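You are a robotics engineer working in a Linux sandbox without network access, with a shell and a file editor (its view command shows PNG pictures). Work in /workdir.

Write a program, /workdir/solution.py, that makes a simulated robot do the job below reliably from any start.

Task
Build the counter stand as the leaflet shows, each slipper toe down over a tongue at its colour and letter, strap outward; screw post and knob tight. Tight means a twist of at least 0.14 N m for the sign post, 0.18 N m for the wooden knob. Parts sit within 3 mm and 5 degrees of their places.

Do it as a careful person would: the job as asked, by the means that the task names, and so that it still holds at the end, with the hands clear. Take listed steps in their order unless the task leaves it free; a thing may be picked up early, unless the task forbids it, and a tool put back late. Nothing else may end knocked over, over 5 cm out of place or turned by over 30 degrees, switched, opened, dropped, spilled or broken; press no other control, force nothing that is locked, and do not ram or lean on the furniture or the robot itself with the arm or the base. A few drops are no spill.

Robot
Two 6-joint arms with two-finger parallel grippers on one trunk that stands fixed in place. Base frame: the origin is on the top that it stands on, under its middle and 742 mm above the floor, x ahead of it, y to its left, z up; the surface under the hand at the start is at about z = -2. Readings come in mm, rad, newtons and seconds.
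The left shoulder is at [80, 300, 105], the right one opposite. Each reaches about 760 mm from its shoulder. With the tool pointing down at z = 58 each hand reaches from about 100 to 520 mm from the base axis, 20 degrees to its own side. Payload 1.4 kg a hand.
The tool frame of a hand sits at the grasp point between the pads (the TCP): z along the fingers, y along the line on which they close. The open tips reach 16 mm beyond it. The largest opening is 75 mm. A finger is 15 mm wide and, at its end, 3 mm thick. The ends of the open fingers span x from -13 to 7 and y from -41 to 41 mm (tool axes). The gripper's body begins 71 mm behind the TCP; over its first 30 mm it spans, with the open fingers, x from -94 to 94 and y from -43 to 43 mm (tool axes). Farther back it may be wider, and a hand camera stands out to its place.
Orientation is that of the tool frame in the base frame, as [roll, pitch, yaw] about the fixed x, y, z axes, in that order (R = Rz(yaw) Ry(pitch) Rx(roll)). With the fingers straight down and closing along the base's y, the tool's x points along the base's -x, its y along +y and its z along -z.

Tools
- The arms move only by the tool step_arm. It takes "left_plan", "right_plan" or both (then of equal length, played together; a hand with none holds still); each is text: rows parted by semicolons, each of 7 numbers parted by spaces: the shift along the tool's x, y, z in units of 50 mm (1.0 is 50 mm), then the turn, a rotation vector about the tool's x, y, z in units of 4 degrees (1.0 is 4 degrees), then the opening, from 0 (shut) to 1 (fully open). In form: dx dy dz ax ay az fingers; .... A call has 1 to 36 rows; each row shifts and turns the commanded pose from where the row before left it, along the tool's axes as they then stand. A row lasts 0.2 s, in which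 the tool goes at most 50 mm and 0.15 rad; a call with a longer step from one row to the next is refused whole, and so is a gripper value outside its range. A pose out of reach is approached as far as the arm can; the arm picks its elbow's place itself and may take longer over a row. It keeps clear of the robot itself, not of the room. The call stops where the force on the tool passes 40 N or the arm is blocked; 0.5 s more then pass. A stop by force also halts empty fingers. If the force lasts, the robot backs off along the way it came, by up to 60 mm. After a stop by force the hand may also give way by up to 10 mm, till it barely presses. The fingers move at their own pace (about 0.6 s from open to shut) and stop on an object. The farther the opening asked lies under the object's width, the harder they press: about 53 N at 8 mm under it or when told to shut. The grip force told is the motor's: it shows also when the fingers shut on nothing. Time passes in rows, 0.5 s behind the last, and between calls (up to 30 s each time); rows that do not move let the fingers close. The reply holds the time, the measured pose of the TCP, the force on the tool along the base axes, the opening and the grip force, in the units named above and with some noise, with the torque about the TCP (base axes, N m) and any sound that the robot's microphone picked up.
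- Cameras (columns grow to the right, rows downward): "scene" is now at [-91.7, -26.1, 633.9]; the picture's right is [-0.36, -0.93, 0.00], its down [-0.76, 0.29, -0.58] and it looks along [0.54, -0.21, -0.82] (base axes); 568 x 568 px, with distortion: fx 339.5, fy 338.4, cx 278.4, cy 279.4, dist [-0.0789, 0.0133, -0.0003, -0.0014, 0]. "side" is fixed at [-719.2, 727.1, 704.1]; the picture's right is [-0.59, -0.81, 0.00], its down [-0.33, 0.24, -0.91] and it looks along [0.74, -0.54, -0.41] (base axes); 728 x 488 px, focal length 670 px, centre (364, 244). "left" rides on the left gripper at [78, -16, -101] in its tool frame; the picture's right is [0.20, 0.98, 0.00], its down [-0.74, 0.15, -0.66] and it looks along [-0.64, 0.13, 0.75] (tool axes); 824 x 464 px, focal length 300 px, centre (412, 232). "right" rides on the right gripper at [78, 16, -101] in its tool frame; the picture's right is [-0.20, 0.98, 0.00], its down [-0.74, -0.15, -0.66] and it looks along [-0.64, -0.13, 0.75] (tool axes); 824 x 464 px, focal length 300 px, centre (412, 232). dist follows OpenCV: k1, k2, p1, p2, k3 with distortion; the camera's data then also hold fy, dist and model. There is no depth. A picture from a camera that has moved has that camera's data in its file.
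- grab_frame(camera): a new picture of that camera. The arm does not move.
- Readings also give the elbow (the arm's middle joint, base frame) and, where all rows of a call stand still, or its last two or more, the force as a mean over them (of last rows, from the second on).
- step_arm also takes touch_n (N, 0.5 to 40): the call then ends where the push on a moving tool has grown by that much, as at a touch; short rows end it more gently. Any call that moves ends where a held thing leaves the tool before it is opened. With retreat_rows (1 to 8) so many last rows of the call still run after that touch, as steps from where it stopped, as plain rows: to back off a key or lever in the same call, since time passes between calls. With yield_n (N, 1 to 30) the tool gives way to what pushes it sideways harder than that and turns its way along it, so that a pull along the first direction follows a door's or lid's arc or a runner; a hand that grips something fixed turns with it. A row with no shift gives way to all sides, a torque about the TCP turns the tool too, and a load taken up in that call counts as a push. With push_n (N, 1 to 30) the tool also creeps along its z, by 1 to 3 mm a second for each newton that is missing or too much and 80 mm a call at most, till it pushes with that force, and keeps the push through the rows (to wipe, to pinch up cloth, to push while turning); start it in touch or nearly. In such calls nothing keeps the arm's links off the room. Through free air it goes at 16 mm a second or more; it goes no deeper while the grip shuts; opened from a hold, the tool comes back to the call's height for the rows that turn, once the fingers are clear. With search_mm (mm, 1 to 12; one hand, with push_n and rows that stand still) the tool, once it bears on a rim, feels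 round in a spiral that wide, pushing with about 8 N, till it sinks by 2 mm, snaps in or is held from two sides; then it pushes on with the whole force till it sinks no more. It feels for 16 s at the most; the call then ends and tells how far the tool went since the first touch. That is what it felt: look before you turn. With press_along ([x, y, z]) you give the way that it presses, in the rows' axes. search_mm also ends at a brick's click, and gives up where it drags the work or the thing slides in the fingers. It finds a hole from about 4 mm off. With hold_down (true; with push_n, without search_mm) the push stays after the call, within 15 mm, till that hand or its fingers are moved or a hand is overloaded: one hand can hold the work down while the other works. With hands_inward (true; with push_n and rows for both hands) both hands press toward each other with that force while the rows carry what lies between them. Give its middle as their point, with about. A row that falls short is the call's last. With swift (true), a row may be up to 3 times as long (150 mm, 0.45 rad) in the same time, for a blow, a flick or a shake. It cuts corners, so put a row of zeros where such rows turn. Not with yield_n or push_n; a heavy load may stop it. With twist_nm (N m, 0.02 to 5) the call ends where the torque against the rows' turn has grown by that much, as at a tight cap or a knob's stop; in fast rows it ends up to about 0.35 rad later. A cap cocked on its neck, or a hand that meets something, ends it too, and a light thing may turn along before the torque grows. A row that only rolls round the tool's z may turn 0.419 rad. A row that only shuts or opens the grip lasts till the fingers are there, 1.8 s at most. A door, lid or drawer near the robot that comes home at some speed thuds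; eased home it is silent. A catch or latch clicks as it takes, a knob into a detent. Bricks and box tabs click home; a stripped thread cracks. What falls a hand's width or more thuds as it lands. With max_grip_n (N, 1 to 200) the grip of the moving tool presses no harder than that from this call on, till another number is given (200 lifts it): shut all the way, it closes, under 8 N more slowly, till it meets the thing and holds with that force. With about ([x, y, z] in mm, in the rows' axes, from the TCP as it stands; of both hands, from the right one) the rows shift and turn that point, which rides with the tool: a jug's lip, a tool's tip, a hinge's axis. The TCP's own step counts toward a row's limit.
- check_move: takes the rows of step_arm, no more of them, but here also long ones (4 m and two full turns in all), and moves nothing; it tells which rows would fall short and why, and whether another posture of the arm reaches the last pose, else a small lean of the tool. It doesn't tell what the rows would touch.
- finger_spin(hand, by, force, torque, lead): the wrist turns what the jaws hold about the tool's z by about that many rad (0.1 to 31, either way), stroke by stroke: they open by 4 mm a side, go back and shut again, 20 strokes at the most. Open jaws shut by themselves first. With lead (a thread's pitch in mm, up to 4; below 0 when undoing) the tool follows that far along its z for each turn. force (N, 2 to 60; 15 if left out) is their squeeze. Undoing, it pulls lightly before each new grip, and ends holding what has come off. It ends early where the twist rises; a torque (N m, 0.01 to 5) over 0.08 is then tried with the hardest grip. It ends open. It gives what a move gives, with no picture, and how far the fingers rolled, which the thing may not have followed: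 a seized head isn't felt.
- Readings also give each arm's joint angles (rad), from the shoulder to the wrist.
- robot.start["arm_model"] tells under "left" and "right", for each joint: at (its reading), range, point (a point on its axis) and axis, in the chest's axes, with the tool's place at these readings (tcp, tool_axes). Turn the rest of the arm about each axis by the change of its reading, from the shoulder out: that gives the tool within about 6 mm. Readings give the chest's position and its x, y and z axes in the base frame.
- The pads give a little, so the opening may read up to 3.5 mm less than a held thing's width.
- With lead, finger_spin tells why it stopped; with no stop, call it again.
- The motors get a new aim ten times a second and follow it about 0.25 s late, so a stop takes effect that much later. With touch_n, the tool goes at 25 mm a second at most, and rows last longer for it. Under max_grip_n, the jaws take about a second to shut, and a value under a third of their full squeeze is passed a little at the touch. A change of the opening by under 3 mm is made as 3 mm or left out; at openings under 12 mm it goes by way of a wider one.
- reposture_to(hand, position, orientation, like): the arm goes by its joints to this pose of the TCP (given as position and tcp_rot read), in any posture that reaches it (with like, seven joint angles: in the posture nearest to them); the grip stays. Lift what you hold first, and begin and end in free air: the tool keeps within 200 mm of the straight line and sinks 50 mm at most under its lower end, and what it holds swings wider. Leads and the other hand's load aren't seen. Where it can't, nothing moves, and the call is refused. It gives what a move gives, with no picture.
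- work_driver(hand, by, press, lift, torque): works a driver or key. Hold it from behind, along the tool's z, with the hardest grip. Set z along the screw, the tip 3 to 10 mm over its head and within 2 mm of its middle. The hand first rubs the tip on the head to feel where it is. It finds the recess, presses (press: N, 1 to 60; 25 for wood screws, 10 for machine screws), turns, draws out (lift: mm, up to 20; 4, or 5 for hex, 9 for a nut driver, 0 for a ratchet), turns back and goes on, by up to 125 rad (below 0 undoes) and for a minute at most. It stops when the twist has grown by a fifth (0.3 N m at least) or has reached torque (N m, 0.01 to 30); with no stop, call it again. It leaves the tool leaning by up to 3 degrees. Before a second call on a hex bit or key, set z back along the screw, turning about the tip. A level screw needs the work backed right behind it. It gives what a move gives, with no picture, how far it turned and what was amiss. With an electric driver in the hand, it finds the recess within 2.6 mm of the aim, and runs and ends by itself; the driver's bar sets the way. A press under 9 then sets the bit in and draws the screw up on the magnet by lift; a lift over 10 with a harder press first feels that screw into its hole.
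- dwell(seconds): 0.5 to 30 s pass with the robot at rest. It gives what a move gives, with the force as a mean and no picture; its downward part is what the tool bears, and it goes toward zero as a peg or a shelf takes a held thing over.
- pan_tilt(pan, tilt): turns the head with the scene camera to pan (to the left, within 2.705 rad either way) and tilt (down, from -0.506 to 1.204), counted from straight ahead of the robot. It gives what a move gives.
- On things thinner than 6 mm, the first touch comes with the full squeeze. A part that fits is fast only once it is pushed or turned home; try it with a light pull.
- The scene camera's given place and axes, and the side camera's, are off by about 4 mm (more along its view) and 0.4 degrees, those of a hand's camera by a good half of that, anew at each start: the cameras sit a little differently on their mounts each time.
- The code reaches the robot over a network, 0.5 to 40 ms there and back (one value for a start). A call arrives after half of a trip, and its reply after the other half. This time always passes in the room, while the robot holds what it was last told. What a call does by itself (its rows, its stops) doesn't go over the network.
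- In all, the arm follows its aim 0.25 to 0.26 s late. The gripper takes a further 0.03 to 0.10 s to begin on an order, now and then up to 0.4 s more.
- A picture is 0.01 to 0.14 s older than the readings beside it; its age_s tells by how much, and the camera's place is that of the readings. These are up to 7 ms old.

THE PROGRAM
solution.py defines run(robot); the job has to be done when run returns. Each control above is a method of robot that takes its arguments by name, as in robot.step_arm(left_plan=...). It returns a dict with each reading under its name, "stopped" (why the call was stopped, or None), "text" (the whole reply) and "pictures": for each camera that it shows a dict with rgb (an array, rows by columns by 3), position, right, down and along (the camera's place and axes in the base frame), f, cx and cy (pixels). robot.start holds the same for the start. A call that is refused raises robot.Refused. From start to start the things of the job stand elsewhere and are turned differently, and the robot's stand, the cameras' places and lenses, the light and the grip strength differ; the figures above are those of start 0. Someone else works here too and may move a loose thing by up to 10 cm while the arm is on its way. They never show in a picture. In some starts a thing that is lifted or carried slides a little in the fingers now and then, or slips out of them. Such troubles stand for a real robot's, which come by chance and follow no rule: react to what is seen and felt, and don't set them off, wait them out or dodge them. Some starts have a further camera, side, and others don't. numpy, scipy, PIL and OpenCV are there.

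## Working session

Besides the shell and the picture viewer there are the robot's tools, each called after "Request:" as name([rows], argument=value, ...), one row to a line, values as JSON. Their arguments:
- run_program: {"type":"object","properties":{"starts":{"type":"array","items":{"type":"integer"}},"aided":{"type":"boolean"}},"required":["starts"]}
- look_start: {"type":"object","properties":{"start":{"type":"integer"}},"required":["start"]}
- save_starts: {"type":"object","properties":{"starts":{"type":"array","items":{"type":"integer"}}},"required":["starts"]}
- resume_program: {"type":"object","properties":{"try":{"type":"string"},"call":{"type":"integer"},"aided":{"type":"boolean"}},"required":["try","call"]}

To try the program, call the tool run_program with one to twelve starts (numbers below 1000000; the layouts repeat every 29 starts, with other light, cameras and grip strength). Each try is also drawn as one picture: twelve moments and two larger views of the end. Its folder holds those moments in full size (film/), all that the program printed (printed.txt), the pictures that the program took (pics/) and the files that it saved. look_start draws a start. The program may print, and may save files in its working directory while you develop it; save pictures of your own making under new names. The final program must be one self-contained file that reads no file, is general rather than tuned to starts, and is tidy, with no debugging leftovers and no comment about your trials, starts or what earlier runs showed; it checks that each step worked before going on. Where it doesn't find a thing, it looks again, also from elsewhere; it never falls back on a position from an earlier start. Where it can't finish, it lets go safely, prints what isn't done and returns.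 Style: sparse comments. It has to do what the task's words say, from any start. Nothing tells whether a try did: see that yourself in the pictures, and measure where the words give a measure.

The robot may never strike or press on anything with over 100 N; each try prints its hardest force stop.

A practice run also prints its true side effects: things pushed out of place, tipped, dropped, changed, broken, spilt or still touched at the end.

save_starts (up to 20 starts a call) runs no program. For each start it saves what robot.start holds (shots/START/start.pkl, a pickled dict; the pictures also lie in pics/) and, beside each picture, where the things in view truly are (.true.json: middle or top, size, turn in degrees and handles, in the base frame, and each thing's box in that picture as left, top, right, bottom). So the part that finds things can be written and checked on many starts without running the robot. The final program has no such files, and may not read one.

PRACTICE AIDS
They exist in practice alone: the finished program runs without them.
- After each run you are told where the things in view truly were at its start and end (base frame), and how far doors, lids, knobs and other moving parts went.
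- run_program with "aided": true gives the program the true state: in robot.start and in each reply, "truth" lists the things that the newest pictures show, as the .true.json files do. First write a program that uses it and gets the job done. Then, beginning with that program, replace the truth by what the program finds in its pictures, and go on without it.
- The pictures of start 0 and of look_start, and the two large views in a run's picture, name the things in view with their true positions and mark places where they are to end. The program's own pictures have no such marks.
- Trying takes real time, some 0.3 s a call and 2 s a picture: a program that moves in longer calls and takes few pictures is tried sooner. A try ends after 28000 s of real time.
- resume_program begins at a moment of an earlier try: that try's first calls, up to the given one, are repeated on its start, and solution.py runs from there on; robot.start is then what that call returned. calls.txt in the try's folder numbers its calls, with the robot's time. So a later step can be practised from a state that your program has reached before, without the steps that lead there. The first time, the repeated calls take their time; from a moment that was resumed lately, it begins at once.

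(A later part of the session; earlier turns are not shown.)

```bash
cd /workdir/dev; cat arm.py
```

```text
# The arms: self-calibration on the base's labels, motion with the joints' friction allowed for, and looking.

class Trouble(Exception):
    pass


def note(*what):  # DEV
    pass  # DEV


def gravity_torque(chain, q):
    Rs, ps = chain.frames(q)
    roots = [chain.foot] + ps[:5]
    masses = [(1, 1.47, [0, 0, -132]), (2, 0.98, [-125, 0, -6]), (3, 0.47, [-20, 0, 55]), (4, 0.4, [35, 0, 0]),
              (5, 0.7, [-86, 0, 41])]
    torque = np.zeros(np.shape(q))
    for k, mass, where in masses:
        p = ps[k] + Rs[k] @ np.array(where, float)
        for j in range(1, k + 1):
            d, a = p - roots[j], Rs[j][..., AXIS[j]]
            torque[..., j] += mass * 9.81e-3 * (d[..., 0] * a[..., 1] - d[..., 1] * a[..., 0])
    return torque


class Calibration:
    """Kalman filter over each arm's joint offsets, passing errors, camera mount, sag and stance, the base's pose, and
    the errors in the poses of the part in the hand and of one part at rest."""

    ARM = np.r_[0.015, 0.015, 0.02, 0.05, 0.04, 0.04, 8e-4, 1e-3, 1e-3, 1.2e-3, 1.5e-3, 1.5e-3, [0.1] * 3,
                1.6, 1.6, 3, [0.003] * 3, 0, 4e-4, 8e-4, 1.5e-3, 0, 0, 2, 2, 1.5, 0.007, 0.016, 0]
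    OFFSET, PASSING, SHIFT, MOUNT, SAG, STANCE = map(slice, (0, 6, 12, 15, 21, 27), (6, 12, 15, 21, 27, 33))
    BASE, HELD, RESTING = slice(66, 70), slice(70, 76), slice(76, 82)

    def __init__(self):
        self.x, self.spread = np.zeros(82), np.r_[self.ARM, self.ARM, np.zeros(16)]
        self.P = np.diag(self.spread ** 2)

    def part(self, arm, which, x=None):
        return (self.x if x is None else x)[arm.slot:][which]

    def base(self, x=None):
        x = (self.x if x is None else x)[self.BASE]
        return pose(rz(x[3]), x[:3])

    def reset(self, slot, cover, value=0):
        self.P[slot], self.P[:, slot] = 0, 0
        self.x[slot], self.P[slot, slot] = value, cover

    def set_base(self, T, spread):
        self.reset(self.BASE, np.diag(np.square(spread)), [*T[:3, 3], heading(T[:3, 0])])

    def moved(self, arm, amount):
        i, keep = arm.slot + np.r_[self.PASSING, self.SHIFT], np.exp(-amount / 0.5 - np.repeat([0.1, 0], [6, 3]))
        self.x[i] *= keep
        self.P[i] *= keep[:, None]
        self.P[:, i] *= keep
        self.P[i, i] += (1 - keep ** 2) * self.spread[i] ** 2

    def distrust(self, arm):
        i = arm.slot + np.r_[self.SHIFT]
        self.spread[i] = 2.0
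        self.P[i, i] += 25

    def slopes(self, predict, x):
        guess = inv(predict(x))
        return np.array([untwist(guess @ predict(x + d)) for d in np.eye(len(x)) * 1e-5]).T / 1e-5

    def doubt(self, predict):
        J = self.slopes(predict, self.x)
        return J @ self.P @ J.T

    def update(self, predict, seen, fit, floor=0.0, gate=np.inf):
        noise = np.linalg.inv(fit.info + np.diag([1e-3] * 3 + [3.0] * 3))
        x, further, noise = self.x, noise @ fit.pull, noise + floor
        for _ in range(2):
            J = self.slopes(predict, x)
            miss = untwist(inv(predict(x)) @ seen) + further + J @ (x - self.x)
            S = np.linalg.inv(J @ self.P @ J.T + noise)
            K = self.P @ J.T @ S
            x = self.x + K @ miss
        self.surprise = miss @ S @ miss
        if self.surprise > gate:
            return False
        A = np.eye(len(x)) - K @ J
        self.x, self.P = x, A @ self.P @ A.T + K @ noise @ K.T
        return True


class Drive:
    """Learns how far each joint stays off its aim: friction, which grows with the load, and a bias."""

    def __init__(self):
        self.x = np.array([[3.6, 4, 0.5, 7, 7.5, 6.8], [0, 1.05, 1.65, 2, 4, 0], [0] * 6, [0] * 6]).T * 1e-3
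        spread = np.array([[1, 1.5, 1, 2, 1.5, 1.5], [0, 0.2, 0.3, 1, 2, 0], [0, 0.5, 0.9, 2, 2, 0], [1, 1.5, 1.5, 2, 1, 1]])
        self.P = np.array([np.diag(np.square(s * 1e-3)) for s in spread.T])

    def lag(self, load):
        return self.x[:, 0] + self.x[:, 1] * np.abs(load)

    def bias(self, load):
        return self.x[:, 2] * load + self.x[:, 3]

    def learn(self, way, load, off):
        for j in np.flatnonzero(way):
            h, P = np.array([-way[j], -way[j] * abs(load[j]), load[j], 1]), self.P[j]
            P[3, 3] += 0.0004 ** 2
            gain = P @ h / (h @ P @ h + 0.003 ** 2)
            self.x[j] += gain * np.clip(off[j] - h @ self.x[j], -0.01, 0.01)
            P -= np.outer(gain, h @ P)


class Arm:
    SAG = np.array([0, 0.6, 0.5, 5.7, 3.0, 0]) * 1e-3
    PLAY = np.array([2.5, 0.6, 0.4, 0.4, 0.8, 0.6]) * 1e-3

    def __init__(self, rig, name):
        self.rig, self.name, self.chain, self.motors = rig, name, Chain(name), Chain(name)
        self.slot, self.drive = 0 if name == "left" else len(Calibration.ARM), Drive()
        self.slack, self.held, self.cast, self.opening = np.zeros(6), None, None, 75.0
        self.read(rig.robot.start)
        self.aim, self.last = self.reading.copy(), self.reading.copy()
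        self.blank = View(rig.robot.start["pictures"][name])
        self.told_mount = inv(self.motors.fk(self.reading)) @ self.blank.told
        self.set_limits()

    def read(self, reply):
        T = pose(Rot.from_euler("xyz", reply[self.name + "_tcp_rot"]).as_matrix(), reply[self.name + "_position"])
        s = self.motors.side
        q = (np.delete(reply[self.name + "_joint angles"], 2) - [0, 0, 0, 0, np.pi / 2, 0]) * [s, 1, 1, 1, -s, s]
        F, w = self.motors.fk(q), np.array([0.01, 0.01, 0.01, 1.5, 1.5, 1.5])
        J, miss = self.motors.jac(q) * w[:, None], np.r_[T[:3, 3] - F[:3, 3], rotvec(T[:3, :3] @ F[:3, :3].T)] * w
        self.reading = q + np.linalg.solve(J.T @ J + np.eye(6), J.T @ miss)
        self.load = gravity_torque(self.motors, self.reading)
        self.gap, self.squeeze = reply[self.name + "_finger_gap"], reply[self.name + "_finger_force"]
        self.force, self.torque = (np.array(reply[self.name + k]) for k in ("_contact_force", "_torque"))

    def set_limits(self):
        offset = self.rig.cal.part(self, Calibration.OFFSET)
        self.chain.lo = self.motors.lo + np.maximum(offset, -0.02) + [0.02, 0.02, 0.2, 0.02, 0.02, 0.02]
        self.chain.hi = self.motors.hi + np.minimum(offset, 0.02) - 0.02

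    def error(self, q, x=None, load=None):
        cal = self.rig.cal
        offset, passing, sag = (cal.part(self, which, x) for which in (cal.OFFSET, cal.PASSING, cal.SAG))
        load = gravity_torque(self.motors, q) if load is None else load
        return offset + passing + (self.SAG + sag) * load + np.tanh(load / 0.05) * [0, 0, 0, 0, 0.0015, 0]

    def mount(self, x=None):
        return self.told_mount @ twist(self.rig.cal.part(self, Calibration.MOUNT, x))

    def stance(self, x=None):
        cal = self.rig.cal
        return shifted(twist(cal.part(self, cal.STANCE, x)), self.chain.foot + cal.part(self, cal.SHIFT, x))

    @property
    def q(self):
        return self.reading + self.slack + self.error(self.reading, None, self.load)

    def tool(self, x=None):
        T = self.motors.fk(self.reading + self.slack + self.error(self.reading, x, self.load))
        return self.stance(x) @ shifted(T, -self.chain.foot)

    T = property(tool)

    def camera(self, x=None):
        return self.tool(x) @ self.mount(x)

    @property
    def other(self):
        return self.rig.arms[self.name == "left"]

    def body(self):
        hand = hand_balls(self.gap)
        return np.vstack([hand, self.held.balls(self.held.grip)]) if self.held else hand

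    def balls(self, q=None):
        P, r = arm_balls(self.chain, self.q if q is None else q, self.body())
        return P.reshape(-1, 3), np.resize(r, P.size // 3)

    def space(self, hand=None, ignore=(), alone=False):
        solids = [s for name, group in self.rig.solids().items() if name not in ignore for s in group]
        return Space(self.chain, self.body() if hand is None else hand, solids, None if alone else self.other.balls(),
                     self.rig.floor)

    def rows(self, aims):
        Ts = self.motors.fk(np.vstack([self.aim, aims]))
        rows = [np.r_[untwist(inv(a) @ b) / [50, 50, 50, 4 * DEG, 4 * DEG, 4 * DEG], self.opening / 75]
                for a, b in zip(Ts, Ts[1:])]
        return {self.name + "_plan": ";".join(" ".join("%.6f" % v for v in row) for row in rows)}

    def allowed(self, aims):
        aims = np.clip(aims, self.motors.lo, self.motors.hi)[::-1][::len(aims) // 36 + 1][::-1]
        return "short by" not in self.rig.robot.check_move(**self.rows(aims))["text"]

    def send(self, aims, rest=1, **options):
        """Play motor aims as rows; tells why the arm stopped, if it did."""
        aims = np.clip(np.reshape(aims, (-1, 6)), self.motors.lo, self.motors.hi)
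        steps = [self.aim]
        for aim in aims:
            steps += self.split(steps[-1], aim)
        steps = steps[1:] + steps[-1:] * rest
        for i in range(0, len(steps), 36):
            part = np.array(steps[i:i + 36])
            reply = self.rig.call("step_arm", **self.rows(part), **options)
            stop = reply["stopped"] or ("out of reach" if "out of reach" in reply["text"] else None)
            self.aim = part[-1]
            if "commanded pose is now the measured" in reply["text"]:
                self.aim = self.reading.copy()
            elif stop:
                self.anchor()
            self.track(part[:0] if stop else part)
            if stop:
                note(self.name, stop)
                if self.held and "left the tool" in stop:
                    self.lose()
                return stop
        return None

    def let_go(self):
        thing, self.held = self.held, None
        thing.T, thing.hand = thing.place, None
        thing.squash(np.eye(4), 1)
        return thing

    def lose(self):
        thing = self.let_go()
        thing.lost = True
        raise Trouble("the %s slipped out of the fingers" % thing.name)

    def split(self, a, b):
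        far, turn = apart(*self.motors.fk(np.array([a, b])))
        return [b] if far < 49 and turn < 0.147 else self.split(a, (a + b) / 2) + self.split((a + b) / 2, b)

    def anchor(self):
        """Command the pose where the arm stands, since rows count from the commanded pose."""
        self.aim = np.clip(self.reading, self.motors.lo, self.motors.hi)
        T = self.motors.fk(self.aim)
        try:
            self.rig.call("reposture_to", hand=self.name, position=T[:3, 3].tolist(),
                          orientation=Rot.from_matrix(T[:3, :3]).as_euler("xyz").tolist(),
                          like=list(self.rig.reply[self.name + "_joint angles"]))
        except self.rig.robot.Refused as refusal:
            note("anchor refused", refusal)

    def track(self, aims):
        amount, lag = 0, 1.4 * self.drive.lag(self.load)
        self.way = np.zeros(6)
        for aim in [*aims, None]:
            now = self.reading
            if aim is not None:
                aim = aim + self.drive.bias(self.load)
                now = np.clip(self.last, aim - lag, aim + lag)
                self.way = np.sign(aim - now) * (np.abs(aim - now) > 0.9 * lag)
            self.slack = np.clip(self.slack - (now - self.last), -self.PLAY, self.PLAY)
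            amount += np.linalg.norm(now - self.last)
            self.last = now
        self.rig.cal.moved(self, amount)
        self.chain.stance = self.stance()

    def learn(self):
        self.drive.learn(self.way, self.load, self.reading - self.aim)

    def aims_for(self, qs):
        """Motor aims that lead each joint by its friction, so that the links pass through qs."""
        qs = np.array(qs)
        before, loads = np.vstack([self.q, qs[:-1]]), gravity_torque(self.motors, qs)
        lags, biases = self.drive.lag(loads), self.drive.bias(loads)
        lead, slack, aims = np.clip((self.aim + biases[0] - self.reading) / lags[0], -1, 1), self.slack, []
        for q, step, lag in zip(qs - self.error(qs, None, loads) - biases, qs - before, lags):
            share = np.clip(np.abs(step) / 0.0015, 0, 1)
            lead = lead + share * (np.sign(step) - lead)
            slack = slack + share * (-np.sign(step) * self.PLAY - slack)
            aims.append(q - slack + lead * lag)
        return np.array(aims)

    def follow(self, way):
        qs, pace = [], 34 if self.held else 44
        for a, b in zip(way, way[1:]):
            Ts = self.chain.fk(np.linspace(a, b, 7))
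            length = 6 * max(max(d, t * 320) for d, t in map(apart, Ts, Ts[1:]))
            qs += [a + (b - a) * s for s in eased(max(length, travel(a, b) / 2), pace)]
        aims = self.aims_for(qs)
        if not self.allowed(aims):
            return False
        if self.send(aims):
            raise Trouble("the %s arm was stopped on its way" % self.name)
        self.learn()
        return True

    def goto(self, q):
        space = self.space()
        for margin, rounds in ((24, 100), (14, 200), (7, 400)):
            way = space.path(self.q, q, margin, rounds)
            if way and self.follow(way):
                return
        raise Trouble("no clear way for the %s arm" % self.name)

    def through(self, Ts, rest=1, **options):
        qs, room = self.chain.ik(np.array(Ts))
        if room.min() < -0.03:
            raise Trouble("out of the %s arm's reach" % self.name)
        return self.send(self.aims_for(qs), rest, **options)

    def line(self, T, pace=15.0, **options):
        return self.trace([T], pace, **options)

    def trace(self, Ts, pace, **options):
        Ts = [self.T, *Ts]
        marks = np.cumsum([0] + [max(far, turn * 200, 1e-3) for far, turn in map(apart, Ts, Ts[1:])])
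        where = np.interp(eased(marks[-1], pace) * marks[-1], marks, np.arange(len(Ts))) - 1e-9
        return self.through([blend(Ts[int(s)], Ts[int(s) + 1], s % 1) for s in where], **options)

    def settle(self, T, within=0.5, point=(0, 0, 0), tries=4, back=4 * UP):
        """Come to T from the same side each time, allowing for the miss of the time before."""
        goal, start = self.chain.ik(np.array([T, shifted(T, back)]))[0]
        way, load = np.where(goal > start, 1, -1), gravity_torque(self.motors, goal)
        lag = self.drive.lag(load)
        lead = way * (lag + self.PLAY) - self.error(goal) - self.drive.bias(load)
        for k in range(tries):
            wound = start + lead - way * (2.8 * lag + 2 * self.PLAY)
            first = start + lead - way * 0.5 * lag
            self.send([wound, wound, *(first + (goal + lead - first) * s for s in (0, 0.4, 0.7, 0.9, 1))])
            self.learn()
            miss = at(self.T, point) - at(T, point)
            note("   settle", way, (goal - self.q) * 1000, (self.aim - self.reading) * 1000, miss)
            if np.linalg.norm(miss) < within:
                return True
            lead = lead + (goal - self.q) * (1 if k == 0 else 0.6)
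        return False

    def jaws(self, gap, rest=2, **options):
        self.opening = float(np.clip(gap, 0, 75))
        return self.send([], rest, **options)

    def look(self):
        pic = self.rig.robot.grab_frame(camera=self.name)["pictures"][self.name]
        view = View(pic, self.cast)
        for hull in hand_hulls(self.chain.side, self.gap):
            view.hide(at(inv(self.mount()), hull))
        view.T, view.arm = self.camera(), self
        view.balls = arm_balls(self.other.chain, self.other.q, hand_balls(self.other.gap))
        self.rig.record(view, pic, self)  # DEV
        return view

    def fit_mount(self):
        view = self.look()
        view.hidden[:], view.T = False, np.eye(4)
        fit = Fit(finger_outline(self.chain.side, self.gap), view, inv(self.mount()), variance([3, 3, 3, 0.3, 0.3, 0.3]), 16)
        note(self.name, "mount", fit.share, fit.x)
        return fit.share > 0.6 and self.rig.cal.update(lambda x: inv(self.mount(x)), fit.T, fit)

    def viewpoints(self, points, near, far, low=40, high=90, toward=None, count=6000):
        """Postures from which all the points show in the hand's picture."""
        rng, middle = self.rig.rng, np.mean(points, 0)
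        turn = rng.uniform(-np.pi, np.pi, count) if toward is None else toward[0] + toward[1] * rng.uniform(-1, 1, count)
        R = spin(2, turn) @ spin(1, (90 + rng.uniform(low, high, count)) * DEG) @ spin(2, rng.uniform(-np.pi, np.pi, count))
        C = np.tile(np.eye(4), (count, 1, 1))
        C[:, :3, 3] = middle - R[:, :, 2] * rng.uniform(near, far, (count, 1))
        C[:, :3, :3] = R @ spin(1, rng.uniform(-0.5, 0.5, count)) @ spin(0, rng.uniform(-0.5, -0.1, count))
        q, room = self.chain.ik(C @ inv(self.mount()))
        q, C = q[room > 0.05], C[room > 0.05]
        ok = self.frames(points, C)
        return q[ok], C[ok]

    def frames(self, points, C=None):
        C = self.camera() if C is None else C
        self.blank.hidden[:] = False
        for hull in hand_hulls(self.chain.side, self.gap):
            self.blank.hide(at(inv(self.mount()), hull), 8)
        P = (points - C[..., None, :3, 3]) @ C[..., :3, :3]
        return (self.blank.shows(self.blank.pixels(P), 12) & (P[..., 2] > 50)).all(-1)

    def take_best(self, q, cost, margin=25, avoid=None):
        space, room = self.space(), self.space()
        room.other = avoid or room.other
        order = np.argsort(cost)[:2000]
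        for i in range(0, len(order), 40):
            some = q[order[i:i + 40]]
            for goal in some[room.clearance(some) > margin][:1]:
                way = space.path(self.q, goal, min(margin, 22), 80)
                if way and self.follow(way):
                    return True
        return False

    def fold(self):
        lifted, folded = self.q, self.parked()
        lifted[1], folded[0] = -0.1, lifted[0]
        self.follow([self.q, lifted, folded, self.parked()])

    def park(self):
        if travel(self.q, self.parked()) > 30:
            self.goto(self.parked())

    def parked(self):
        return np.array([-self.chain.side * 1.2, -0.5, 1.5, 1.2, 0, 0])


def eased(length, pace):
    """Shares of a way, in steps of at most pace, with a gentle start and end."""
    for n in range(1, 400):
        k = np.arange(n)
        speed = np.minimum(np.minimum((k + 1) / 2, ((n - k) / 4) ** 1.4), 1)
        if speed.sum() * pace >= length:
            break
    return np.cumsum(speed) / speed.sum()


class Rig:
    def __init__(self, robot):
        self.robot, self.cal, self.rng = robot, Calibration(), np.random.default_rng(1)
        self.arms = [Arm(self, "left"), Arm(self, "right")]
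        self.reply, self.free_slots, self.resting, self.head = robot.start, list(range(6)), None, np.eye(4)
        self.cal.set_base(pose(p=[2000, 0, BASE_H]), [1] * 4)
        tongues = [Tongue("tongue %d" % (k + 1)) for k in range(6)]
        slippers = [Slipper("%s slipper %d" % (colour, k % 2 + 1), colour) for k, (colour, _) in enumerate(PLACES)]
        self.things = {t.name: t for t in [Rack(tongues), *tongues, *slippers, Sign(), Post(), Knob(), Leaflet()]}
        self.fixed = {"mast": [drum(pose(), 62, -20, 130), drum(pose(p=[-45, 0, 0]), 65, 130, 800)],
                      "plates": [box(pose(p=[61, y, 0]), [43, 80, 18]) for y in (-265, 265)]}

    @property
    def floor(self):
        return self.cal.base()[2, 3] - BASE_H

    def record(self, *a):  # DEV
        pass  # DEV

    def call(self, name, **arguments):
        self.reply = getattr(self.robot, name)(**arguments)
        for arm in self.arms:
            arm.read(self.reply)
        return self.reply

    def solids(self):
        out = dict(self.fixed, base=[drum(self.cal.base(), BASE_R, -BASE_H, 0)])
        out.update({name: t.solids(t.T) for name, t in self.things.items() if t.T is not None and not t.hand})
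        return out

    def visible(self, eye, P, balls, names, colour=None):
        """Which points are neither behind something else nor in front of something of the same colour."""
        D = P - eye
        ok = np.ones(len(P), bool)
        groups = [(t.name, t.colour, t.solids(t.place)) for t in self.things.values() if t.T is not None and not t.lost]
        for owner, shade, solids in groups + [("base", None, [drum(self.cal.base(), BASE_R, -BASE_H, 0)])]:
            alike = colour is not None and (shade == colour or {shade, colour} == {"wood", "orange"})
            for solid in solids * (owner not in names):
                ok &= ray_entry(solid, eye, D, 1.0 if shade else -1.0) > (9 if alike else 1)
        C, r = balls[0] - eye, balls[1] + 1
        t = np.clip(D @ C.T / (D * D).sum(1)[:, None], 0, 1)
        return ok & ((C * C).sum(1) - 2 * t * (D @ C.T) + t * t * (D * D).sum(1)[:, None] > r * r).all(1)

    def screened(self, outline, T, view, names, colour):
        def seen(eye):
            groups = outline(eye)
            ok = self.visible(view.T[:3, 3], at(T, np.vstack([g[1] for g in groups])), view.balls, names, colour)
            parts = np.split(ok, np.cumsum([len(g[1]) for g in groups]))
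            return [(g[0], *(a[k] for a in g[1:])) for g, k in zip(groups, parts) if k.any()]
        return seen

    def fit(self, thing, view, guess, prior, reach=6):
        names = [t.name for t in (thing, *thing.seats)]
        return Fit(self.screened(thing.outline, guess, view, names, thing.colour), view, guess, prior, reach)

    def loosen(self, thing, spread, pivot=np.eye(4)):
        """Take the thing's pose as unsure: about the TCP if it is held, else about pivot."""
        if thing.hand:
            self.cal.reset(self.cal.HELD, variance(spread, inv(thing.grip)))
        else:
            self.cal.reset(self.cal.RESTING, variance(spread, pivot))
            self.resting = thing

    def update(self, view, place, fit, floor=0.0, gate=60):
        cal, before = self.cal, inv(self.cal.base())
        ok = cal.update(lambda x: inv(view.arm.camera(x)) @ place(x), inv(view.T) @ fit.T, fit, floor, gate)
        for arm in self.arms:
            arm.chain.stance = arm.stance()
            if arm.held:
                arm.held.grip = arm.held.grip @ twist(cal.x[cal.HELD])
        for thing in self.things.values():
            if thing.mounted:
                thing.T = cal.base() @ before @ thing.T
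        if self.resting:
            self.resting.T = self.resting.T @ twist(cal.x[cal.RESTING])
        cal.x[cal.HELD] = cal.x[cal.RESTING] = 0
        return ok

    def sight(self, thing, view, share=0.5):
        """Correct the poses of a loosened thing and of the arms by a picture from a hand that has not moved since."""
        cal, arm = self.cal, view.arm

        def place(x):
            if thing.hand:
                return thing.hand.tool(x) @ thing.grip @ twist(x[cal.HELD])
            return (cal.base(x) @ inv(cal.base()) @ thing.T if thing.mounted else thing.T) @ twist(x[cal.RESTING])

        view.T = arm.camera()
        prior = cal.doubt(lambda x: inv(arm.camera(x)) @ place(x)) + thing.vagueness
        trials = [view.project(at(thing.place @ twist(d), thing.cloud[:, :3])) for d in (0 * prior[0], *np.linalg.cholesky(prior).T)]
        reach = 2 + 2 * np.sqrt(np.square(trials[1:] - trials[0]).sum((0, 2)))[view.shows(trials[0])].max(initial=2)
        fit = self.fit(thing, view, thing.place, 2 * prior, min(reach, 16))
        fit.ok = fit.met > 12 and fit.share > share and self.update(view, place, fit, thing.vagueness)
        note("  sight", thing.name, arm.name, fit.ok, fit.shown, fit.share, round(reach), fit.x * [1, 1, 1, 57, 57, 57, 1], cal.surprise)
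        return fit

    def sight_base(self, view, rough=False):
        guess, view.T = self.cal.base(), view.arm.camera()
        if rough:
            guess = seek_base(view, guess, 70, [0])[1] if self.free_slots else guess
            outline = self.screened(base_outline([]), self.cal.base(), view, ["base"], None)
            guess = Fit(outline, view, guess, variance([15, 15, 15, 4, 4, 4]), 12).T
        prior = variance([5, 5, 5, 1, 1, 1] if rough else [2, 2, 2, 0.3, 0.3, 0.3])
        fit = Fit(self.screened(base_outline(self.free_slots), self.cal.base(), view, ["base"], None), view, guess, prior, 4)
        floor = variance([0.08] * 3 + [0.03] * 3)
        ok = fit.met > 25 and fit.share > 0.6 and self.update(view, self.cal.base, fit, floor, 45)
        if not ok and fit.shown > 60 and not rough:
            return self.sight_base(view, True)
        if not ok and fit.met > 60 and fit.share > 0.8:
            self.cal.distrust(view.arm)
            ok = self.update(view, self.cal.base, fit, floor, 45)
        note("  base", view.arm.name, ok, round(fit.met), fit.share, fit.x * [1, 1, 1, 57, 57, 57, 1], getattr(self.cal, "surprise", 0))
        return ok

    def observe(self, arms, *things):
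        """Look through the hands' cameras; tells for each thing whether it showed about where it was expected."""
        views = [arm.look() for arm in arms]
        for view in views:
            self.sight_base(view)
        return [any([self.sight(thing, view).ok for view in views]) for thing in things]

    def calibrate(self, arm, count=6):
        points, used = at(self.cal.base(), ring(70, 0, 6)[0]), []
        for _ in range(count + 4):
            q, C = arm.viewpoints(points, 190, 420, 25, 90, count=20000)
            away = C[:, :3, 3] - self.cal.base()[:3, 3]
            cost = np.linalg.norm(away, axis=1) + 0.5 * np.hypot(away[:, 0], away[:, 1]) + 0.1 * travel(q, arm.q)
            if used:
                cost -= 130 * np.min([np.linalg.norm((q - u) * [1, 1.5, 1.5, 1, 1, 0.7], axis=1) for u in used], 0)
            if arm.take_best(q, cost, 45 if len(used) < 2 else 30) and self.sight_base(arm.look(), True):
                used.append(arm.q)
            if len(used) == count:
                break
        arm.set_limits()
        if len(used) < 3:
            raise Trouble("the %s hand's camera does not find the base" % arm.name)
```

```bash
cd /workdir/dev; cat scout.py
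```

```text
# Finding the things: roughly with the head's camera, then closely with a hand's.

class Scout:
    def __init__(self, rig):
        self.rig = rig

    def scene(self, pan, tilt=0.85):
        rig = self.rig
        rig.call("pan_tilt", pan=float(pan), tilt=float(tilt))
        pic = rig.robot.grab_frame(camera="scene")["pictures"]["scene"]
        view = View(pic)
        view.T = rig.head @ view.told
        view.arm, view.balls = None, tuple(map(np.concatenate, zip(*(arm.balls() for arm in rig.arms))))
        rig.record(view, pic, None)  # DEV
        return view

    def level(self, p):
        return self.rig.floor + BASE_H * (np.hypot(*at(inv(self.rig.cal.base()), p)[:2]) < BASE_R)

    def evidence(self, view, thing):
        """For each pixel, how much it speaks for or against the thing; other things and the robot tell nothing."""
        rig, known = self.rig, view.hidden.astype(np.uint8)
        others = [t for t in rig.things.values() if t.T is not None and not t.lost and t is not thing]
        hulls = [at(t.place, P) for t in others if t not in thing.seats for _, P in t.pieces[:3]]
        hulls += [at(rig.cal.base(), patch(k, 94, 118, 24, 5)[0]) for k in range(6) if thing.colour in (PLACES[k][0], "wood")]
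        for C in (at(inv(view.T), P) for P in hulls):
            view.hide(C, 2, known)
        C, radii = at(inv(view.T), view.balls[0]), view.balls[1]
        for uv, c, r in zip(view.pixels(C), C, radii):
            if c[2] > 60 and np.abs(uv).max() < 2000:
                cv2.circle(known, uv.astype(int).tolist(), int(view.f[0] * r / c[2]), 1, -1)
        spots = view.on_level(np.mgrid[0:view.w:8, 0:view.h:8].T, rig.floor + 20)
        near = np.min([np.linalg.norm(spots - arm.chain.foot, axis=1) for arm in rig.arms], 0) < 800 + 1.6 * thing.points[:, 2].max()
        near = cv2.resize(near.reshape(-(-view.h // 8), -1).astype(np.float32), (view.w, view.h))
        return np.where(known, 0, 2 * view.map(thing.colour) * near - 1).astype(np.float32)

    def seek(self, thing, view, around=None):
        """The best fit of the thing anywhere in the picture, or within around of its last place; None if it isn't there."""
        evidence, tried, fits = self.evidence(view, thing), [], []
        if around:
            uv = view.project(at(thing.T, thing.middle) + corners([-1] * 3, [1] * 3) * (around + np.ptp(thing.points, axis=0).max() / 2))
            (u0, v0), (u1, v1) = np.clip([uv.min(0), uv.max(0)], 0, 9999).astype(int)
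            window, evidence = evidence[v0:v1, u0:u1], np.minimum(evidence, 0)
            evidence[v0:v1, u0:u1] = window
        taken = [at(t.T, t.middle) for t in self.loose() if t.colour == thing.colour and t.rough and not t.lost and t is not thing]
        spread = [8, 8, 6, 10, 10, 8] if thing.fallen else [6, 6, 1, 0.1, 0.1, 8]
        for _, T in guesses(view, thing, evidence, thing.rests if thing.fallen else thing.rests[:1], self.level):
            middle = at(T, thing.middle)
            if around and np.linalg.norm(middle - at(thing.T, thing.middle)) > around or any(np.linalg.norm(middle - p) < 55 for p in taken):
                continue
            if len(tried) < (12 if thing.fallen else 4) and all(far > 20 or turn > 0.6 for far, turn in (apart(T, S) for S in tried)):
                tried.append(T)
                fit = self.rig.fit(thing, view, T, variance(spread, thing.level_axes(T)), 8 if view.arm else 3)
                fit.value = agreement(view, thing, fit.T, evidence)[0] * fit.share
                fits.append(fit)
        note("  seek", thing.name, *("%.2f/%.2f" % (f.value, f.share) for f in fits))
        return max((fit for fit in fits if fit.share > 0.55 and fit.value > 0.18), key=lambda fit: fit.value, default=None)

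    def put(self, thing, T):
        thing.T, thing.lost = T, False
        for tongue, seat in thing.seats.items():
            tongue.T, tongue.lost = T @ seat, False
        if isinstance(thing, Post) and not thing.fallen:
            self.rig.fixed["block"] = [drum(T, 36, -14, 0)]

    def locate(self, thing, views, around=None):
        fits = [(fit, view) for view in views for fit in [self.seek(thing, view, around)] if fit]
        if fits:
            fit, view = max(fits, key=lambda f: f[0].value)
            self.put(thing, fit.T)
            thing.rough = not view.arm or fit.value < 0.4 or np.linalg.norm(at(fit.T, thing.middle) - view.T[:3, 3]) > 430
            if not thing.rough:
                self.study(thing, view)
        return bool(fits)

    def study(self, thing, view):
        """What only shows from close by: a slipper's foot, the lean of each tongue, the top of a fallen sign."""
        rig = self.rig
        if isinstance(thing, Slipper) and not thing.fallen:
            fits = {}
            for foot in "RL":
                thing.wear(foot)
                fits[foot] = rig.fit(thing, view, thing.T, variance([3, 3, 1.5, 0.3, 0.3, 3]))
            thing.rightness += fits["R"].sharp - fits["L"].sharp
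            thing.wear("R" if thing.rightness > 0 else "L")
            thing.T = rig.fit(thing, view, thing.T, variance([3, 3, 0.5, 0.1, 0.1, 3])).T
            note("foot", thing.name, fits["R"].sharp, fits["L"].sharp, thing.T[:3, 3], view.T[:3, 3] - thing.T[:3, 3])
        for tongue, seat in thing.seats.items():
            upright = thing.T @ pose(p=[0, 40 * np.floor(seat[1, 3] / 40) + 20, 5])
            fits = [rig.fit(tongue, view, upright @ pose(rx(lean * DEG), [0, 0.15 * lean, 0]), variance([0.5, 1.2, 0.3, 0.7, 0.2, 0.3]), 4)
                    for lean in (-3, 0, 3)]
            tongue.T = max(fits, key=lambda fit: fit.met).T
            note("lean", tongue.name, *(fit.share for fit in fits), untwist(inv(upright) @ tongue.T) * [1, 1, 1, 57, 57, 57])
        if thing.seats:
            thing.fill({tongue: inv(thing.T) @ tongue.T for tongue in thing.seats})
        if isinstance(thing, Sign) and thing.fallen:
            eye = at(inv(thing.T), view.T[:3, 3])
            P = np.mgrid[-38:39:2, 0:1, 28:40:2].reshape(3, -1).T + [0, 10 * np.sign(eye[1]), 0]
            poses = [thing.T, thing.T @ pose(ry(np.pi), 50 * UP)]
            pink = [sample(view.hsv[..., 1], view.project(at(T, P))[None]).mean() for T in poses]
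            thing.T, thing.rough = poses[np.argmin(pink)], abs(unit(eye)[1]) < 0.35 or np.ptp(pink) < 0.02
            note("sign text", *pink)

    def views_of(self, thing, count=4, near=210, facing=None):
        """Pictures of the thing from a free hand, each from another side."""
        rig, used, steep = self.rig, [], 0.92 if isinstance(thing, Slipper) and not thing.mounted else 0.7
        points, middle = at(thing.T, corners(thing.points.min(0), thing.points.max(0))), at(thing.T, thing.middle)
        inner, names = at(thing.T, thing.points[::len(thing.points) // 24 + 1]), [t.name for t in (thing, *thing.seats)]
        for _ in range(count):
            options = []
            for arm in (arm for arm in rig.arms if not arm.held):
                q, C = (a[:400] for a in arm.viewpoints(points, near, 400, 22, 85, count=20000))
                clear = arm.space(alone=not arm.other.held).clearance(q, 32) > 31 if len(q) else []
                q, eyes = q[clear], C[clear, :3, 3]
                far = np.linalg.norm(middle - eyes, axis=1)
                rays = (middle - eyes) / far[:, None]
                cost = far / 150 + np.abs(rays[:, 2] + steep) * 3 + travel(q, arm.q) / 1500
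                cost += [4 * (1 - rig.visible(eye, inner, arm.other.balls(), names, thing.colour).mean()) for eye in eyes]
                cost += sum(3 * np.maximum(rays @ ray, 0) ** 4 for ray in used) + (0 if facing is None else 4 * np.abs(rays @ facing))
                options.append((cost.min(initial=99), arm, q, cost))
            for _, arm, q, cost in sorted(options, key=lambda o: o[0]):
                if len(q):
                    self.give_way(arm, q[cost.argmin()], 45)
                if arm.take_best(q, cost, 30):
                    view = arm.look()
                    rig.sight_base(view)
                    view.T = arm.camera()
                    used.append(unit(middle - view.T[:3, 3]))
                    yield view
                    break

    def give_way(self, arm, postures, gap):
        if not arm.other.held and ball_gaps(*arm.balls(postures), *arm.other.balls()).min() < gap:
            arm.other.park()

    def loose(self):
        rack = self.rig.things["rack"]
        return [t for t in self.rig.things.values() if not (t.mounted or t.hand or t in rack.seats or isinstance(t, Leaflet))]

    def inspect(self, thing, around=130):
        for view in self.views_of(thing, 3, facing=thing.T[:3, 1] if thing.seats else None):
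            for other in self.loose():
                if other.rough and other is not thing and isinstance(other, (Sign, Post, Knob)) and not other.lost:
                    if view.arm.frames(at(other.T, other.points)):
                        self.locate(other, [view], 40)
            leaflet = self.rig.things["leaflet"]
            if leaflet.rough and np.linalg.norm(leaflet.T[:3, 3] - view.T[:3, 3]) < 450:
                fit = self.rig.fit(leaflet, view, leaflet.T, variance([6, 6, 0.5, 0.1, 0.3, 1.5]), 10)
                note("leaflet", fit.met, fit.share, fit.x)
                if fit.met > 80 and fit.share > 0.5:
                    leaflet.T, leaflet.rough = fit.T, False
            if self.locate(thing, [view], around) and not thing.rough:
                if thing.fallen:
                    self.measure(thing, [4, 4, 4, 6, 6, 6], [view])
                return True
        thing.rough = thing.lost
        return False

    def measure(self, thing, spread, views=(), count=1):
        """Settle the pose of a thing at rest by pictures from several sides."""
        self.rig.loosen(thing, spread, pose(p=thing.middle))
        seen = sum(self.rig.sight(thing, view).ok for view in views)
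        for view in self.views_of(thing, count + 2, 170):
            seen += self.rig.sight(thing, view).ok
            if seen >= count + len(views):
                break
        return seen > 0

    def overview(self):
        """Pictures of the whole table, with the free arms swung out of the way."""
        arms = [arm for arm in self.rig.arms if not arm.held]
        for arm in arms:
            arm.park()
            arm.follow([arm.q, np.array([-2.4 * arm.chain.side, 0.45, 0.75, 1.45, 0, 0])])
        views = [self.scene(pan) for pan in (0.8, 0, -0.8)]
        for arm in arms:
            arm.follow([arm.q, arm.parked()])
        return views

    def glance(self, thing):
        """See with the head's camera whether something has been moved."""
        view = self.scene(np.clip(heading(thing.T[:3, 3] + self.rig.cal.base()[:3, 3]), -0.8, 0.8))
        for other in self.loose():
            fit = not other.lost and not other.fallen and self.seek(other, view, 140)
            if fit and fit.value > 0.3 and np.linalg.norm(at(fit.T, other.middle) - at(other.T, other.middle)) > 30:
                note("MOVED", other.name, fit.T[:3, 3] - other.T[:3, 3])
                self.put(other, fit.T)
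                other.rough = True

    def find(self, thing):
        """Look where it was last known, then over the whole table with the head, then all over it with the hands."""
        thing.lost = True
        if thing.T is not None and self.inspect(thing, 250):
            return
        if thing.T is not None and self.locate(thing, self.overview()) and self.inspect(thing):
            return
        spots = np.array([[x, y, self.rig.floor] for x in (100, 400) for y in (-540, -320, -100, 100, 320, 540)])
        last = thing.T[:3, 3] if thing.T is not None else [0, 700 * np.sign(self.rig.cal.base()[1, 3]), 0]
        for spot in sorted(spots, key=lambda p: np.linalg.norm(p - last)):
            thing.T, thing.lost = pose(p=spot) @ thing.rests[-1], True
            if self.locate(thing, list(self.views_of(thing, 1, 360))) and self.inspect(thing):
                return
        thing.T, thing.lost = None, True
        raise Trouble("the %s is nowhere to be seen" % thing.name)

    def survey(self):
        rig = self.rig
        for arm in rig.arms:
            arm.fold()
        views = self.overview()
        if not self.find_stand(views) and not self.find_stand([self.scene(pan, 0.7) for pan in (0.3, -0.3)]):
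            raise Trouble("the base is nowhere to be seen")
        for thing in self.loose():
            thing.lost = not self.locate(thing, views)
        ends = np.vstack([at(T, corners(-half, half)) for group in rig.solids().values() for T, half, _ in group])
        rig.fixed["bounds"] = [box(pose(p=[ends[:, 0].max() + 150, 0, 400]), [100, 1200, 600])]
        for s in (1, -1):
            edge = max((s * ends[:, 1]).max(), 350)
            rig.fixed["bounds"] += [box(pose(p=[400, s * (edge + far), 0]), [800, 300, high]) for far, high in ((470, 120), (700, 900))]
        for arm in rig.arms[::-1]:
            arm.other.park()
            for gap in (75, 0):
                arm.jaws(gap)
                arm.fit_mount()
            before = rig.cal.base()
            rig.calibrate(arm, 6)
            change = rig.cal.base() @ inv(before)
            rig.head = change @ rig.head
            for thing in self.loose() + [rig.things["leaflet"]]:
                if thing.T is not None:
                    self.put(thing, change @ thing.T)
        for thing in self.loose():
            self.make_sure(thing)

    def make_sure(self, thing):
        if thing.lost or thing.rough and not self.inspect(thing):
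            self.find(thing)

    def find_stand(self, views):
        rig, plane, turns = self.rig, pose(p=[400, 0, BASE_H - 3]), np.arange(0, 360, 6) * DEG
        _, T, view = max(((*seek_base(view, plane, 400, turns, 4), view) for view in views), key=lambda f: f[0])
        fit = Fit(base_outline([]), view, T, variance([6, 6, 2, 0.3, 0.3, 4]), 3)
        if fit.share < 0.5:
            return False
        rig.cal.set_base(fit.T, [8, 8, 4, 0.03])
        value, T = max((seek_leaflet(view, rig.floor, rig.rng) for view in views), key=lambda f: f[0])
        note("stand", fit.share, "leaflet", value, T[:3, 3], heading(T[:3, 0]))
        if value > 0.18:
            rig.things["leaflet"].T, rig.things["leaflet"].rough = T, True
        return True
```

```bash
cd /workdir/dev; cat carry.py
```

```text
# Taking a part, passing it from hand to hand where the grip does not suit its place, and watching it.

STEADY = (0.6, 0.2, 0.6, 0.4, 1.5, 0.4)


class Goal:
    """A pose on the stand, reached straight down from rise above it, with room for a clockwise twist there."""

    def __init__(self, base, T, rise, cost, twist):
        self.base, self.local, self.rise, self.cost, self.twist = base, inv(base()) @ T, rise, cost, twist

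    @property
    def T(self):
        return self.base() @ self.local


def offset(thing, T):
    return at(inv(T), thing.place[:3, 3])


def opening(width):
    return min(width + (12 if width < 10 else 16), 75)


def backed(W, way, far):
    """Tool poses drawn back along the fingers (way 0), straight up (1), or between the two."""
    d = way * UP - (1 - way) * W[..., :3, 2]
    out = W.copy()
    out[..., :3, 3] += far * d / (np.linalg.norm(d, axis=-1, keepdims=True) + 1e-9)
    return out


def price(arm, thing, W, widths, rise, lenient=0):
    """Cost of each tool pose for taking or leaving the thing there, and the best way to back off."""
    best, ways = np.full(len(W), np.inf), np.zeros(len(W))
    for way in (0, 0.5, 1):
        q, room = arm.chain.ik(np.stack([W, backed(W, 1, rise / 2), backed(W, 1, rise), backed(W, way, 36)], 1))
        room, clear = room.min(1) + 0.012 * lenient, np.zeros(len(W))
        todo = (room > 0.01) & np.isinf(best) & (way == 0 or thing.name != "post")
        for width in np.unique(widths[todo]):
            i = np.flatnonzero(todo & (widths == width))
            space = arm.space(hand_balls(min(width + 10, 75), 7), [thing.name], True)
            gaps = space.gaps(q[i].reshape(-1, 6), 25).reshape(len(i), 4, 2, -1)
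            gaps[:, :, 1, -2 * len(FINGER_BALLS):] = 8 + 8 * (gaps[:, :, 1, -2 * len(FINGER_BALLS):] - 8)
            clear[i] = gaps.min((1, 2, 3)) + lenient
        ok = todo & (clear > 8)
        best[ok], ways[ok] = 0.12 / (room[ok] + 0.03) + 5 / (clear[ok] - 5.5) + 0.3 * way, way
    return best, ways


class Carrier(Scout):
    HANDOVER = 3.0

    def goal(self, T, rise, cost=0.0, twist=0.0):
        return Goal(self.rig.cal.base, T, rise, cost, twist)

    def place_costs(self, arm, thing, G, widths, goals, lenient=0):
        W = np.concatenate([goal.T @ G for goal in goals])
        rise, widths = np.repeat([goal.rise for goal in goals], len(G))[:, None], np.tile(widths, len(goals))
        cost, ways = price(arm, thing, W, widths, rise, lenient)
        for share, forfeit in ((0.5, np.inf), (1, 3), (1.5, 1), (2, 0.5)) if goals[0].twist else ():
            ok = np.isfinite(cost)
            W = np.concatenate([goal.T @ pose(rz(-goal.twist * share)) @ G for goal in goals])
            cost[ok] += np.where(np.isinf(price(arm, thing, W[ok], widths[ok], 0, lenient)[0]), forfeit, 0)
        return cost.reshape(len(goals), -1) + [[goal.cost] for goal in goals], ways.reshape(len(goals), -1)

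    def sharing(self, thing, G, width):
        """Cost of each of the thing's grasps for a second hand, while one holds it by G."""
        if not hasattr(thing, "hands"):
            hands = [np.vstack([hand_balls(opening(w)), PALM_BALLS - [0, 0, 40, 0]]) for w in thing.widths]
            thing.hands = np.array([at(g, h[:, :3]) for g, h in zip(thing.grasps, hands)]), hands[0][:, 3]
        first = hand_balls(opening(width))
        facing = thing.grasps[:, :3, 2] @ G[:3, 2]
        cost, i = np.full(len(facing), np.inf), np.flatnonzero(facing < 0.5)
        clear = ball_gaps(thing.hands[0][i], thing.hands[1], at(G, first[:, :3]), first[:, 3]).min((1, 2), initial=40)
        cost[i] = np.where(clear > 9, 8 / np.maximum(clear - 5, 1) + np.maximum(facing[i], 0) * 3, np.inf)
        return cost + self.HANDOVER

    def values(self, thing, goals, depth):
        """For each arm and grasp, the cost of getting the thing to a goal with at most depth handovers."""
        some, like = thing.kinds
        values = [self.place_costs(arm, thing, thing.grasps[some], thing.widths[some], goals)[0].min(0)[like] + thing.costs
                  for arm in self.rig.arms]
        if depth and not hasattr(type(thing), "pairs"):
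            type(thing).pairs = np.array([self.sharing(thing, G, w) for G, w in zip(thing.grasps, thing.widths)])
        for _ in range(depth):
            values = [np.minimum(values[k], (thing.pairs + values[1 - k]).min(1) + thing.costs) for k in (0, 1)]
        return values

    def bring(self, thing, goals):
        """Get the thing into a hand that can set it at one of the goals; gives that goal and the way to back off."""
        for _ in range(7):
            if not thing.hand:
                self.take(thing, goals)
                continue
            cost, ways = self.place_costs(thing.hand, thing, inv(thing.grip)[None], np.array([thing.width]), goals)
            k = int(cost.argmin())
            note("bring", thing.name, thing.hand.name, cost.min())
            if cost.min() < 6 or not self.hand_over(thing, goals, cost.min()):
                if np.isinf(cost.min()):
                    break
                return goals[k], ways[k, 0]
        raise Trouble("no way to bring the %s to its place" % thing.name)

    def take(self, thing, goals):
        rig = self.rig
        picks = [price(arm, thing, thing.T @ thing.grasps, thing.widths, thing.lift) for arm in rig.arms]
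        for depth in (0, 2):
            total = np.array([cost for cost, _ in picks]) + self.values(thing, goals, depth)
            if total.min() < 7:
                break
        k, g = np.unravel_index(total.argmin(), total.shape)
        if np.isinf(total[k, g]):
            raise Trouble("neither hand can take the %s" % thing.name)
        arm, G, width, way = rig.arms[k], thing.grasps[g], thing.widths[g], picks[k][1][g]
        note("TAKE", thing.name, arm.name, "grasp", g, G[:3, 3], G[:3, 2], width, "cost", picks[k][0][g], total[k, g], way)
        arm.opening = opening(width)
        arm.gap = max(arm.gap, arm.opening)
        self.approach(arm, thing.T @ G, way)
        planned = thing.T
        rig.loosen(thing, thing.spread)
        if not rig.observe([arm], thing)[0]:
            return rig.find(thing)
        W = thing.T @ G
        if apart(W, planned @ G)[0] > 12 or np.isinf(price(arm, thing, W[None], np.array([width]), thing.lift)[0][0]):
            return
        if self.close_on(arm, W, way, width, thing):
            self.attach(thing, arm, width, thing.T)
            arm.line(shifted(arm.T, thing.lift * thing.rising()), 9)

    def approach(self, arm, W, way):
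        poses = np.array([backed(W, way, far) for far in (60, 48, 36)])
        q, room = arm.chain.ik(poses)
        if ball_gaps(*arm.balls(np.vstack([q, arm.chain.ik(W)[0]])), *arm.other.balls()).min() < 50 and not arm.other.held:
            arm.other.park()
        self.travel(arm, q[np.argmax(np.where(room > 0, arm.space().clearance(q, 14), -99))])

    def travel(self, arm, q):
        if not arm.other.held and not arm.space().path(arm.q, q, 20, 25):
            arm.other.park()
        arm.goto(q)

    def close_on(self, arm, W, way, width, thing):
        start = arm.T
        stop = arm.trace([backed(W, way, 30), backed(W, way, 1.5)], 10)
        miss = at(inv(W), arm.T[:3, 3])
        if not stop and (abs(miss[1]) > 1 or np.linalg.norm(miss) > 2):
            stop = arm.line(W, 2)
        if not stop:
            arm.jaws(0, 2 if thing.squeeze > 20 else 9, max_grip_n=thing.squeeze)
        note("closed", arm.gap, width, arm.squeeze, miss, untwist(inv(W) @ arm.T) * [1, 1, 1, 57, 57, 57])
        if not stop and max(width - thing.give, 0.3 * width) < arm.gap < width + 5:
            return True
        arm.jaws(opening(width))
        arm.line(start)
        return False

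    def attach(self, thing, arm, width, T):
        thing.hand, thing.width, thing.grip, arm.held = arm, width, inv(arm.T) @ T, thing
        thing.squash(inv(thing.grip), min(arm.gap / width, 1))

    def check_held(self, thing, spread=(2, 1, 2, 1.5, 3, 1.5), beside=None):
        rig = self.rig
        views = [thing.hand.look(), thing.hand.other.look()]
        for view in views:
            rig.sight_base(view)
            if beside:
                rig.sight(beside, view)
        for spread in (spread, (6, 1, 6, 3, 10, 3)):
            rig.loosen(thing, spread)
            fits = [rig.sight(thing, view) for view in views]
            if any(fit.ok for fit in fits) and all(fit.ok or fit.shown < 30 for fit in fits):
                return
        if not any(fit.ok for fit in fits):
            raise Trouble("the %s is not in the hand as expected" % thing.name)

    def inspect(self, thing):
        return False

    def release(self, thing, way, gap=None):
        arm = thing.hand
        arm.let_go()
        arm.jaws(gap or min(thing.width + 10, 75))
        self.withdraw(arm, way)

    def withdraw(self, arm, way):
        poses = np.array([backed(arm.T, way, far) for far in (36, 48, 60, 25, 12)])
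        q, room = arm.chain.ik(poses)
        arm.line(poses[np.argmax(np.where(room > -0.01, arm.space().clearance(q, 12), room - 99))], 12)

    def meetings(self, thing, G):
        """Postures in which the hand that has the thing offers it so that the other can take it by G, best first."""
        giver, taker, rng, n = thing.hand, thing.hand.other, self.rig.rng, 12000
        T = np.tile(np.eye(4), (n, 1, 1))
        T[:, :3, :3] = Rot.random(n, rng).as_matrix()
        T[:, :3, 3] = rng.uniform([170, -130, 110], [480, 130, 380], (n, 3)) - T[:, :3, :3] @ thing.middle
        back = pose(p=[0, 0, -55])
        (qa, ra), (qb, rb) = (arm.chain.ik(np.stack([T @ g, T @ g @ back], 1)) for arm, g in ((giver, inv(thing.grip)), (taker, G)))
        room = np.minimum(ra.min(1), rb.min(1))
        cost = 0.25 / np.maximum(room, 0.01) + travel(qa[:, 0], giver.q) / 900 + T[:, 2, 3] / 300
        found = []
        spaces = [giver.space(alone=True), taker.space(hand_balls(75), alone=True)]
        for i in [i for i in np.argsort(cost)[:120] if room[i] > 0.08]:
            if min(space.clearance(q[i], 31).min() for space, q in zip(spaces, (qa, qb))) > 30:
                both = [arm_balls(arm.chain, q[i, 0], PALM_BALLS[:2]) for arm, q in ((giver, qa), (taker, qb))]
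                if ball_gaps(*both[0], *both[1]).min() > 25:
                    found.append((cost[i], qa[i, 0]))
                    break
        return found

    def hand_over(self, thing, goals, limit):
        rig, giver, taker = self.rig, thing.hand, thing.hand.other
        total = self.sharing(thing, inv(thing.grip), thing.width) + self.values(thing, goals, 1)[rig.arms.index(taker)]
        best = (limit + 1, None, None)
        for g in np.argsort(total)[:40]:
            if total[g] + 1.5 < best[0]:
                best = min([best] + [(total[g] + cost, g, q) for cost, q in self.meetings(thing, thing.grasps[g])], key=lambda b: b[0])
        _, g, q = best
        if g is None:
            return False
        G, width = thing.grasps[g], thing.widths[g]
        note("PASS", thing.name, "to", taker.name, g, G[:3, 3], G[:3, 2], width, total[g], best[0])
        if ball_gaps(*giver.balls(q), *taker.balls()).min() < 40:
            taker.park()
        self.travel(giver, q)
        taker.opening = opening(width + 4)
        taker.gap = max(taker.gap, taker.opening)
        taker.goto(taker.chain.ik(backed(thing.place @ G, 0, 55))[0])
        self.check_held(thing)
        T = thing.place
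        if np.isinf(self.sharing(thing, inv(thing.grip), thing.width - 8)[g]) or taker.chain.ik(T @ G)[1] < 0:
            return True
        if self.close_on(taker, T @ G, 0, width, thing):
            giver.held = None
            giver.jaws(opening(thing.width))
            self.attach(thing, taker, width, T)
            giver.line(backed(giver.T, 0, 55), 14)
            self.check_held(thing)
        return True

    def watch(self, arm, points, names, postures, facing=None):
        """Bring the idle hand's camera to where it sees the points from another side than the working hand's does."""
        rig, watcher, middle = self.rig, arm.other, np.mean(points, 0)
        own, avoid = unit(middle - arm.camera()[:3, 3]), arm.balls(np.array(postures))
        q, C = (a[:900] for a in watcher.viewpoints(points, 140, 480, 0, 70, count=20000))
        room = watcher.space()
        room.other = avoid
        q, C = np.vstack([watcher.q, q]), np.vstack([[watcher.camera()], C])
        free = np.concatenate([room.clearance(some, 27) > 26 for some in np.array_split(q, len(q) // 60 + 1)])
        stay, free[0] = free[0] and watcher.frames(points), True
        q, eyes = q[free], C[free, :3, 3]
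        far = np.linalg.norm(middle - eyes, axis=1)
        rays = (middle - eyes) / far[:, None]
        cost = far / 150 + 2.5 * (rays @ own) ** 2 + travel(q, watcher.q) / 1500
        if facing is not None:
            cost += 3 * np.maximum(0.4 - np.abs(rays @ facing), 0)
        cost[0] += -0.8 if stay else 99
        body = arm_balls(arm.chain, arm.q, hand_balls(arm.gap))
        order = np.argsort(cost)[:150]
        q, cost = q[order], cost[order] + [5 * (1 - rig.visible(eye, points, body, names).mean()) for eye in eyes[order]]
        note("watch", len(free), free.sum(), cost.min())
        if not (stay and order[cost.argmin()] == 0) and not watcher.take_best(q[order != 0], cost[order != 0], 24):
            watcher.park()
```

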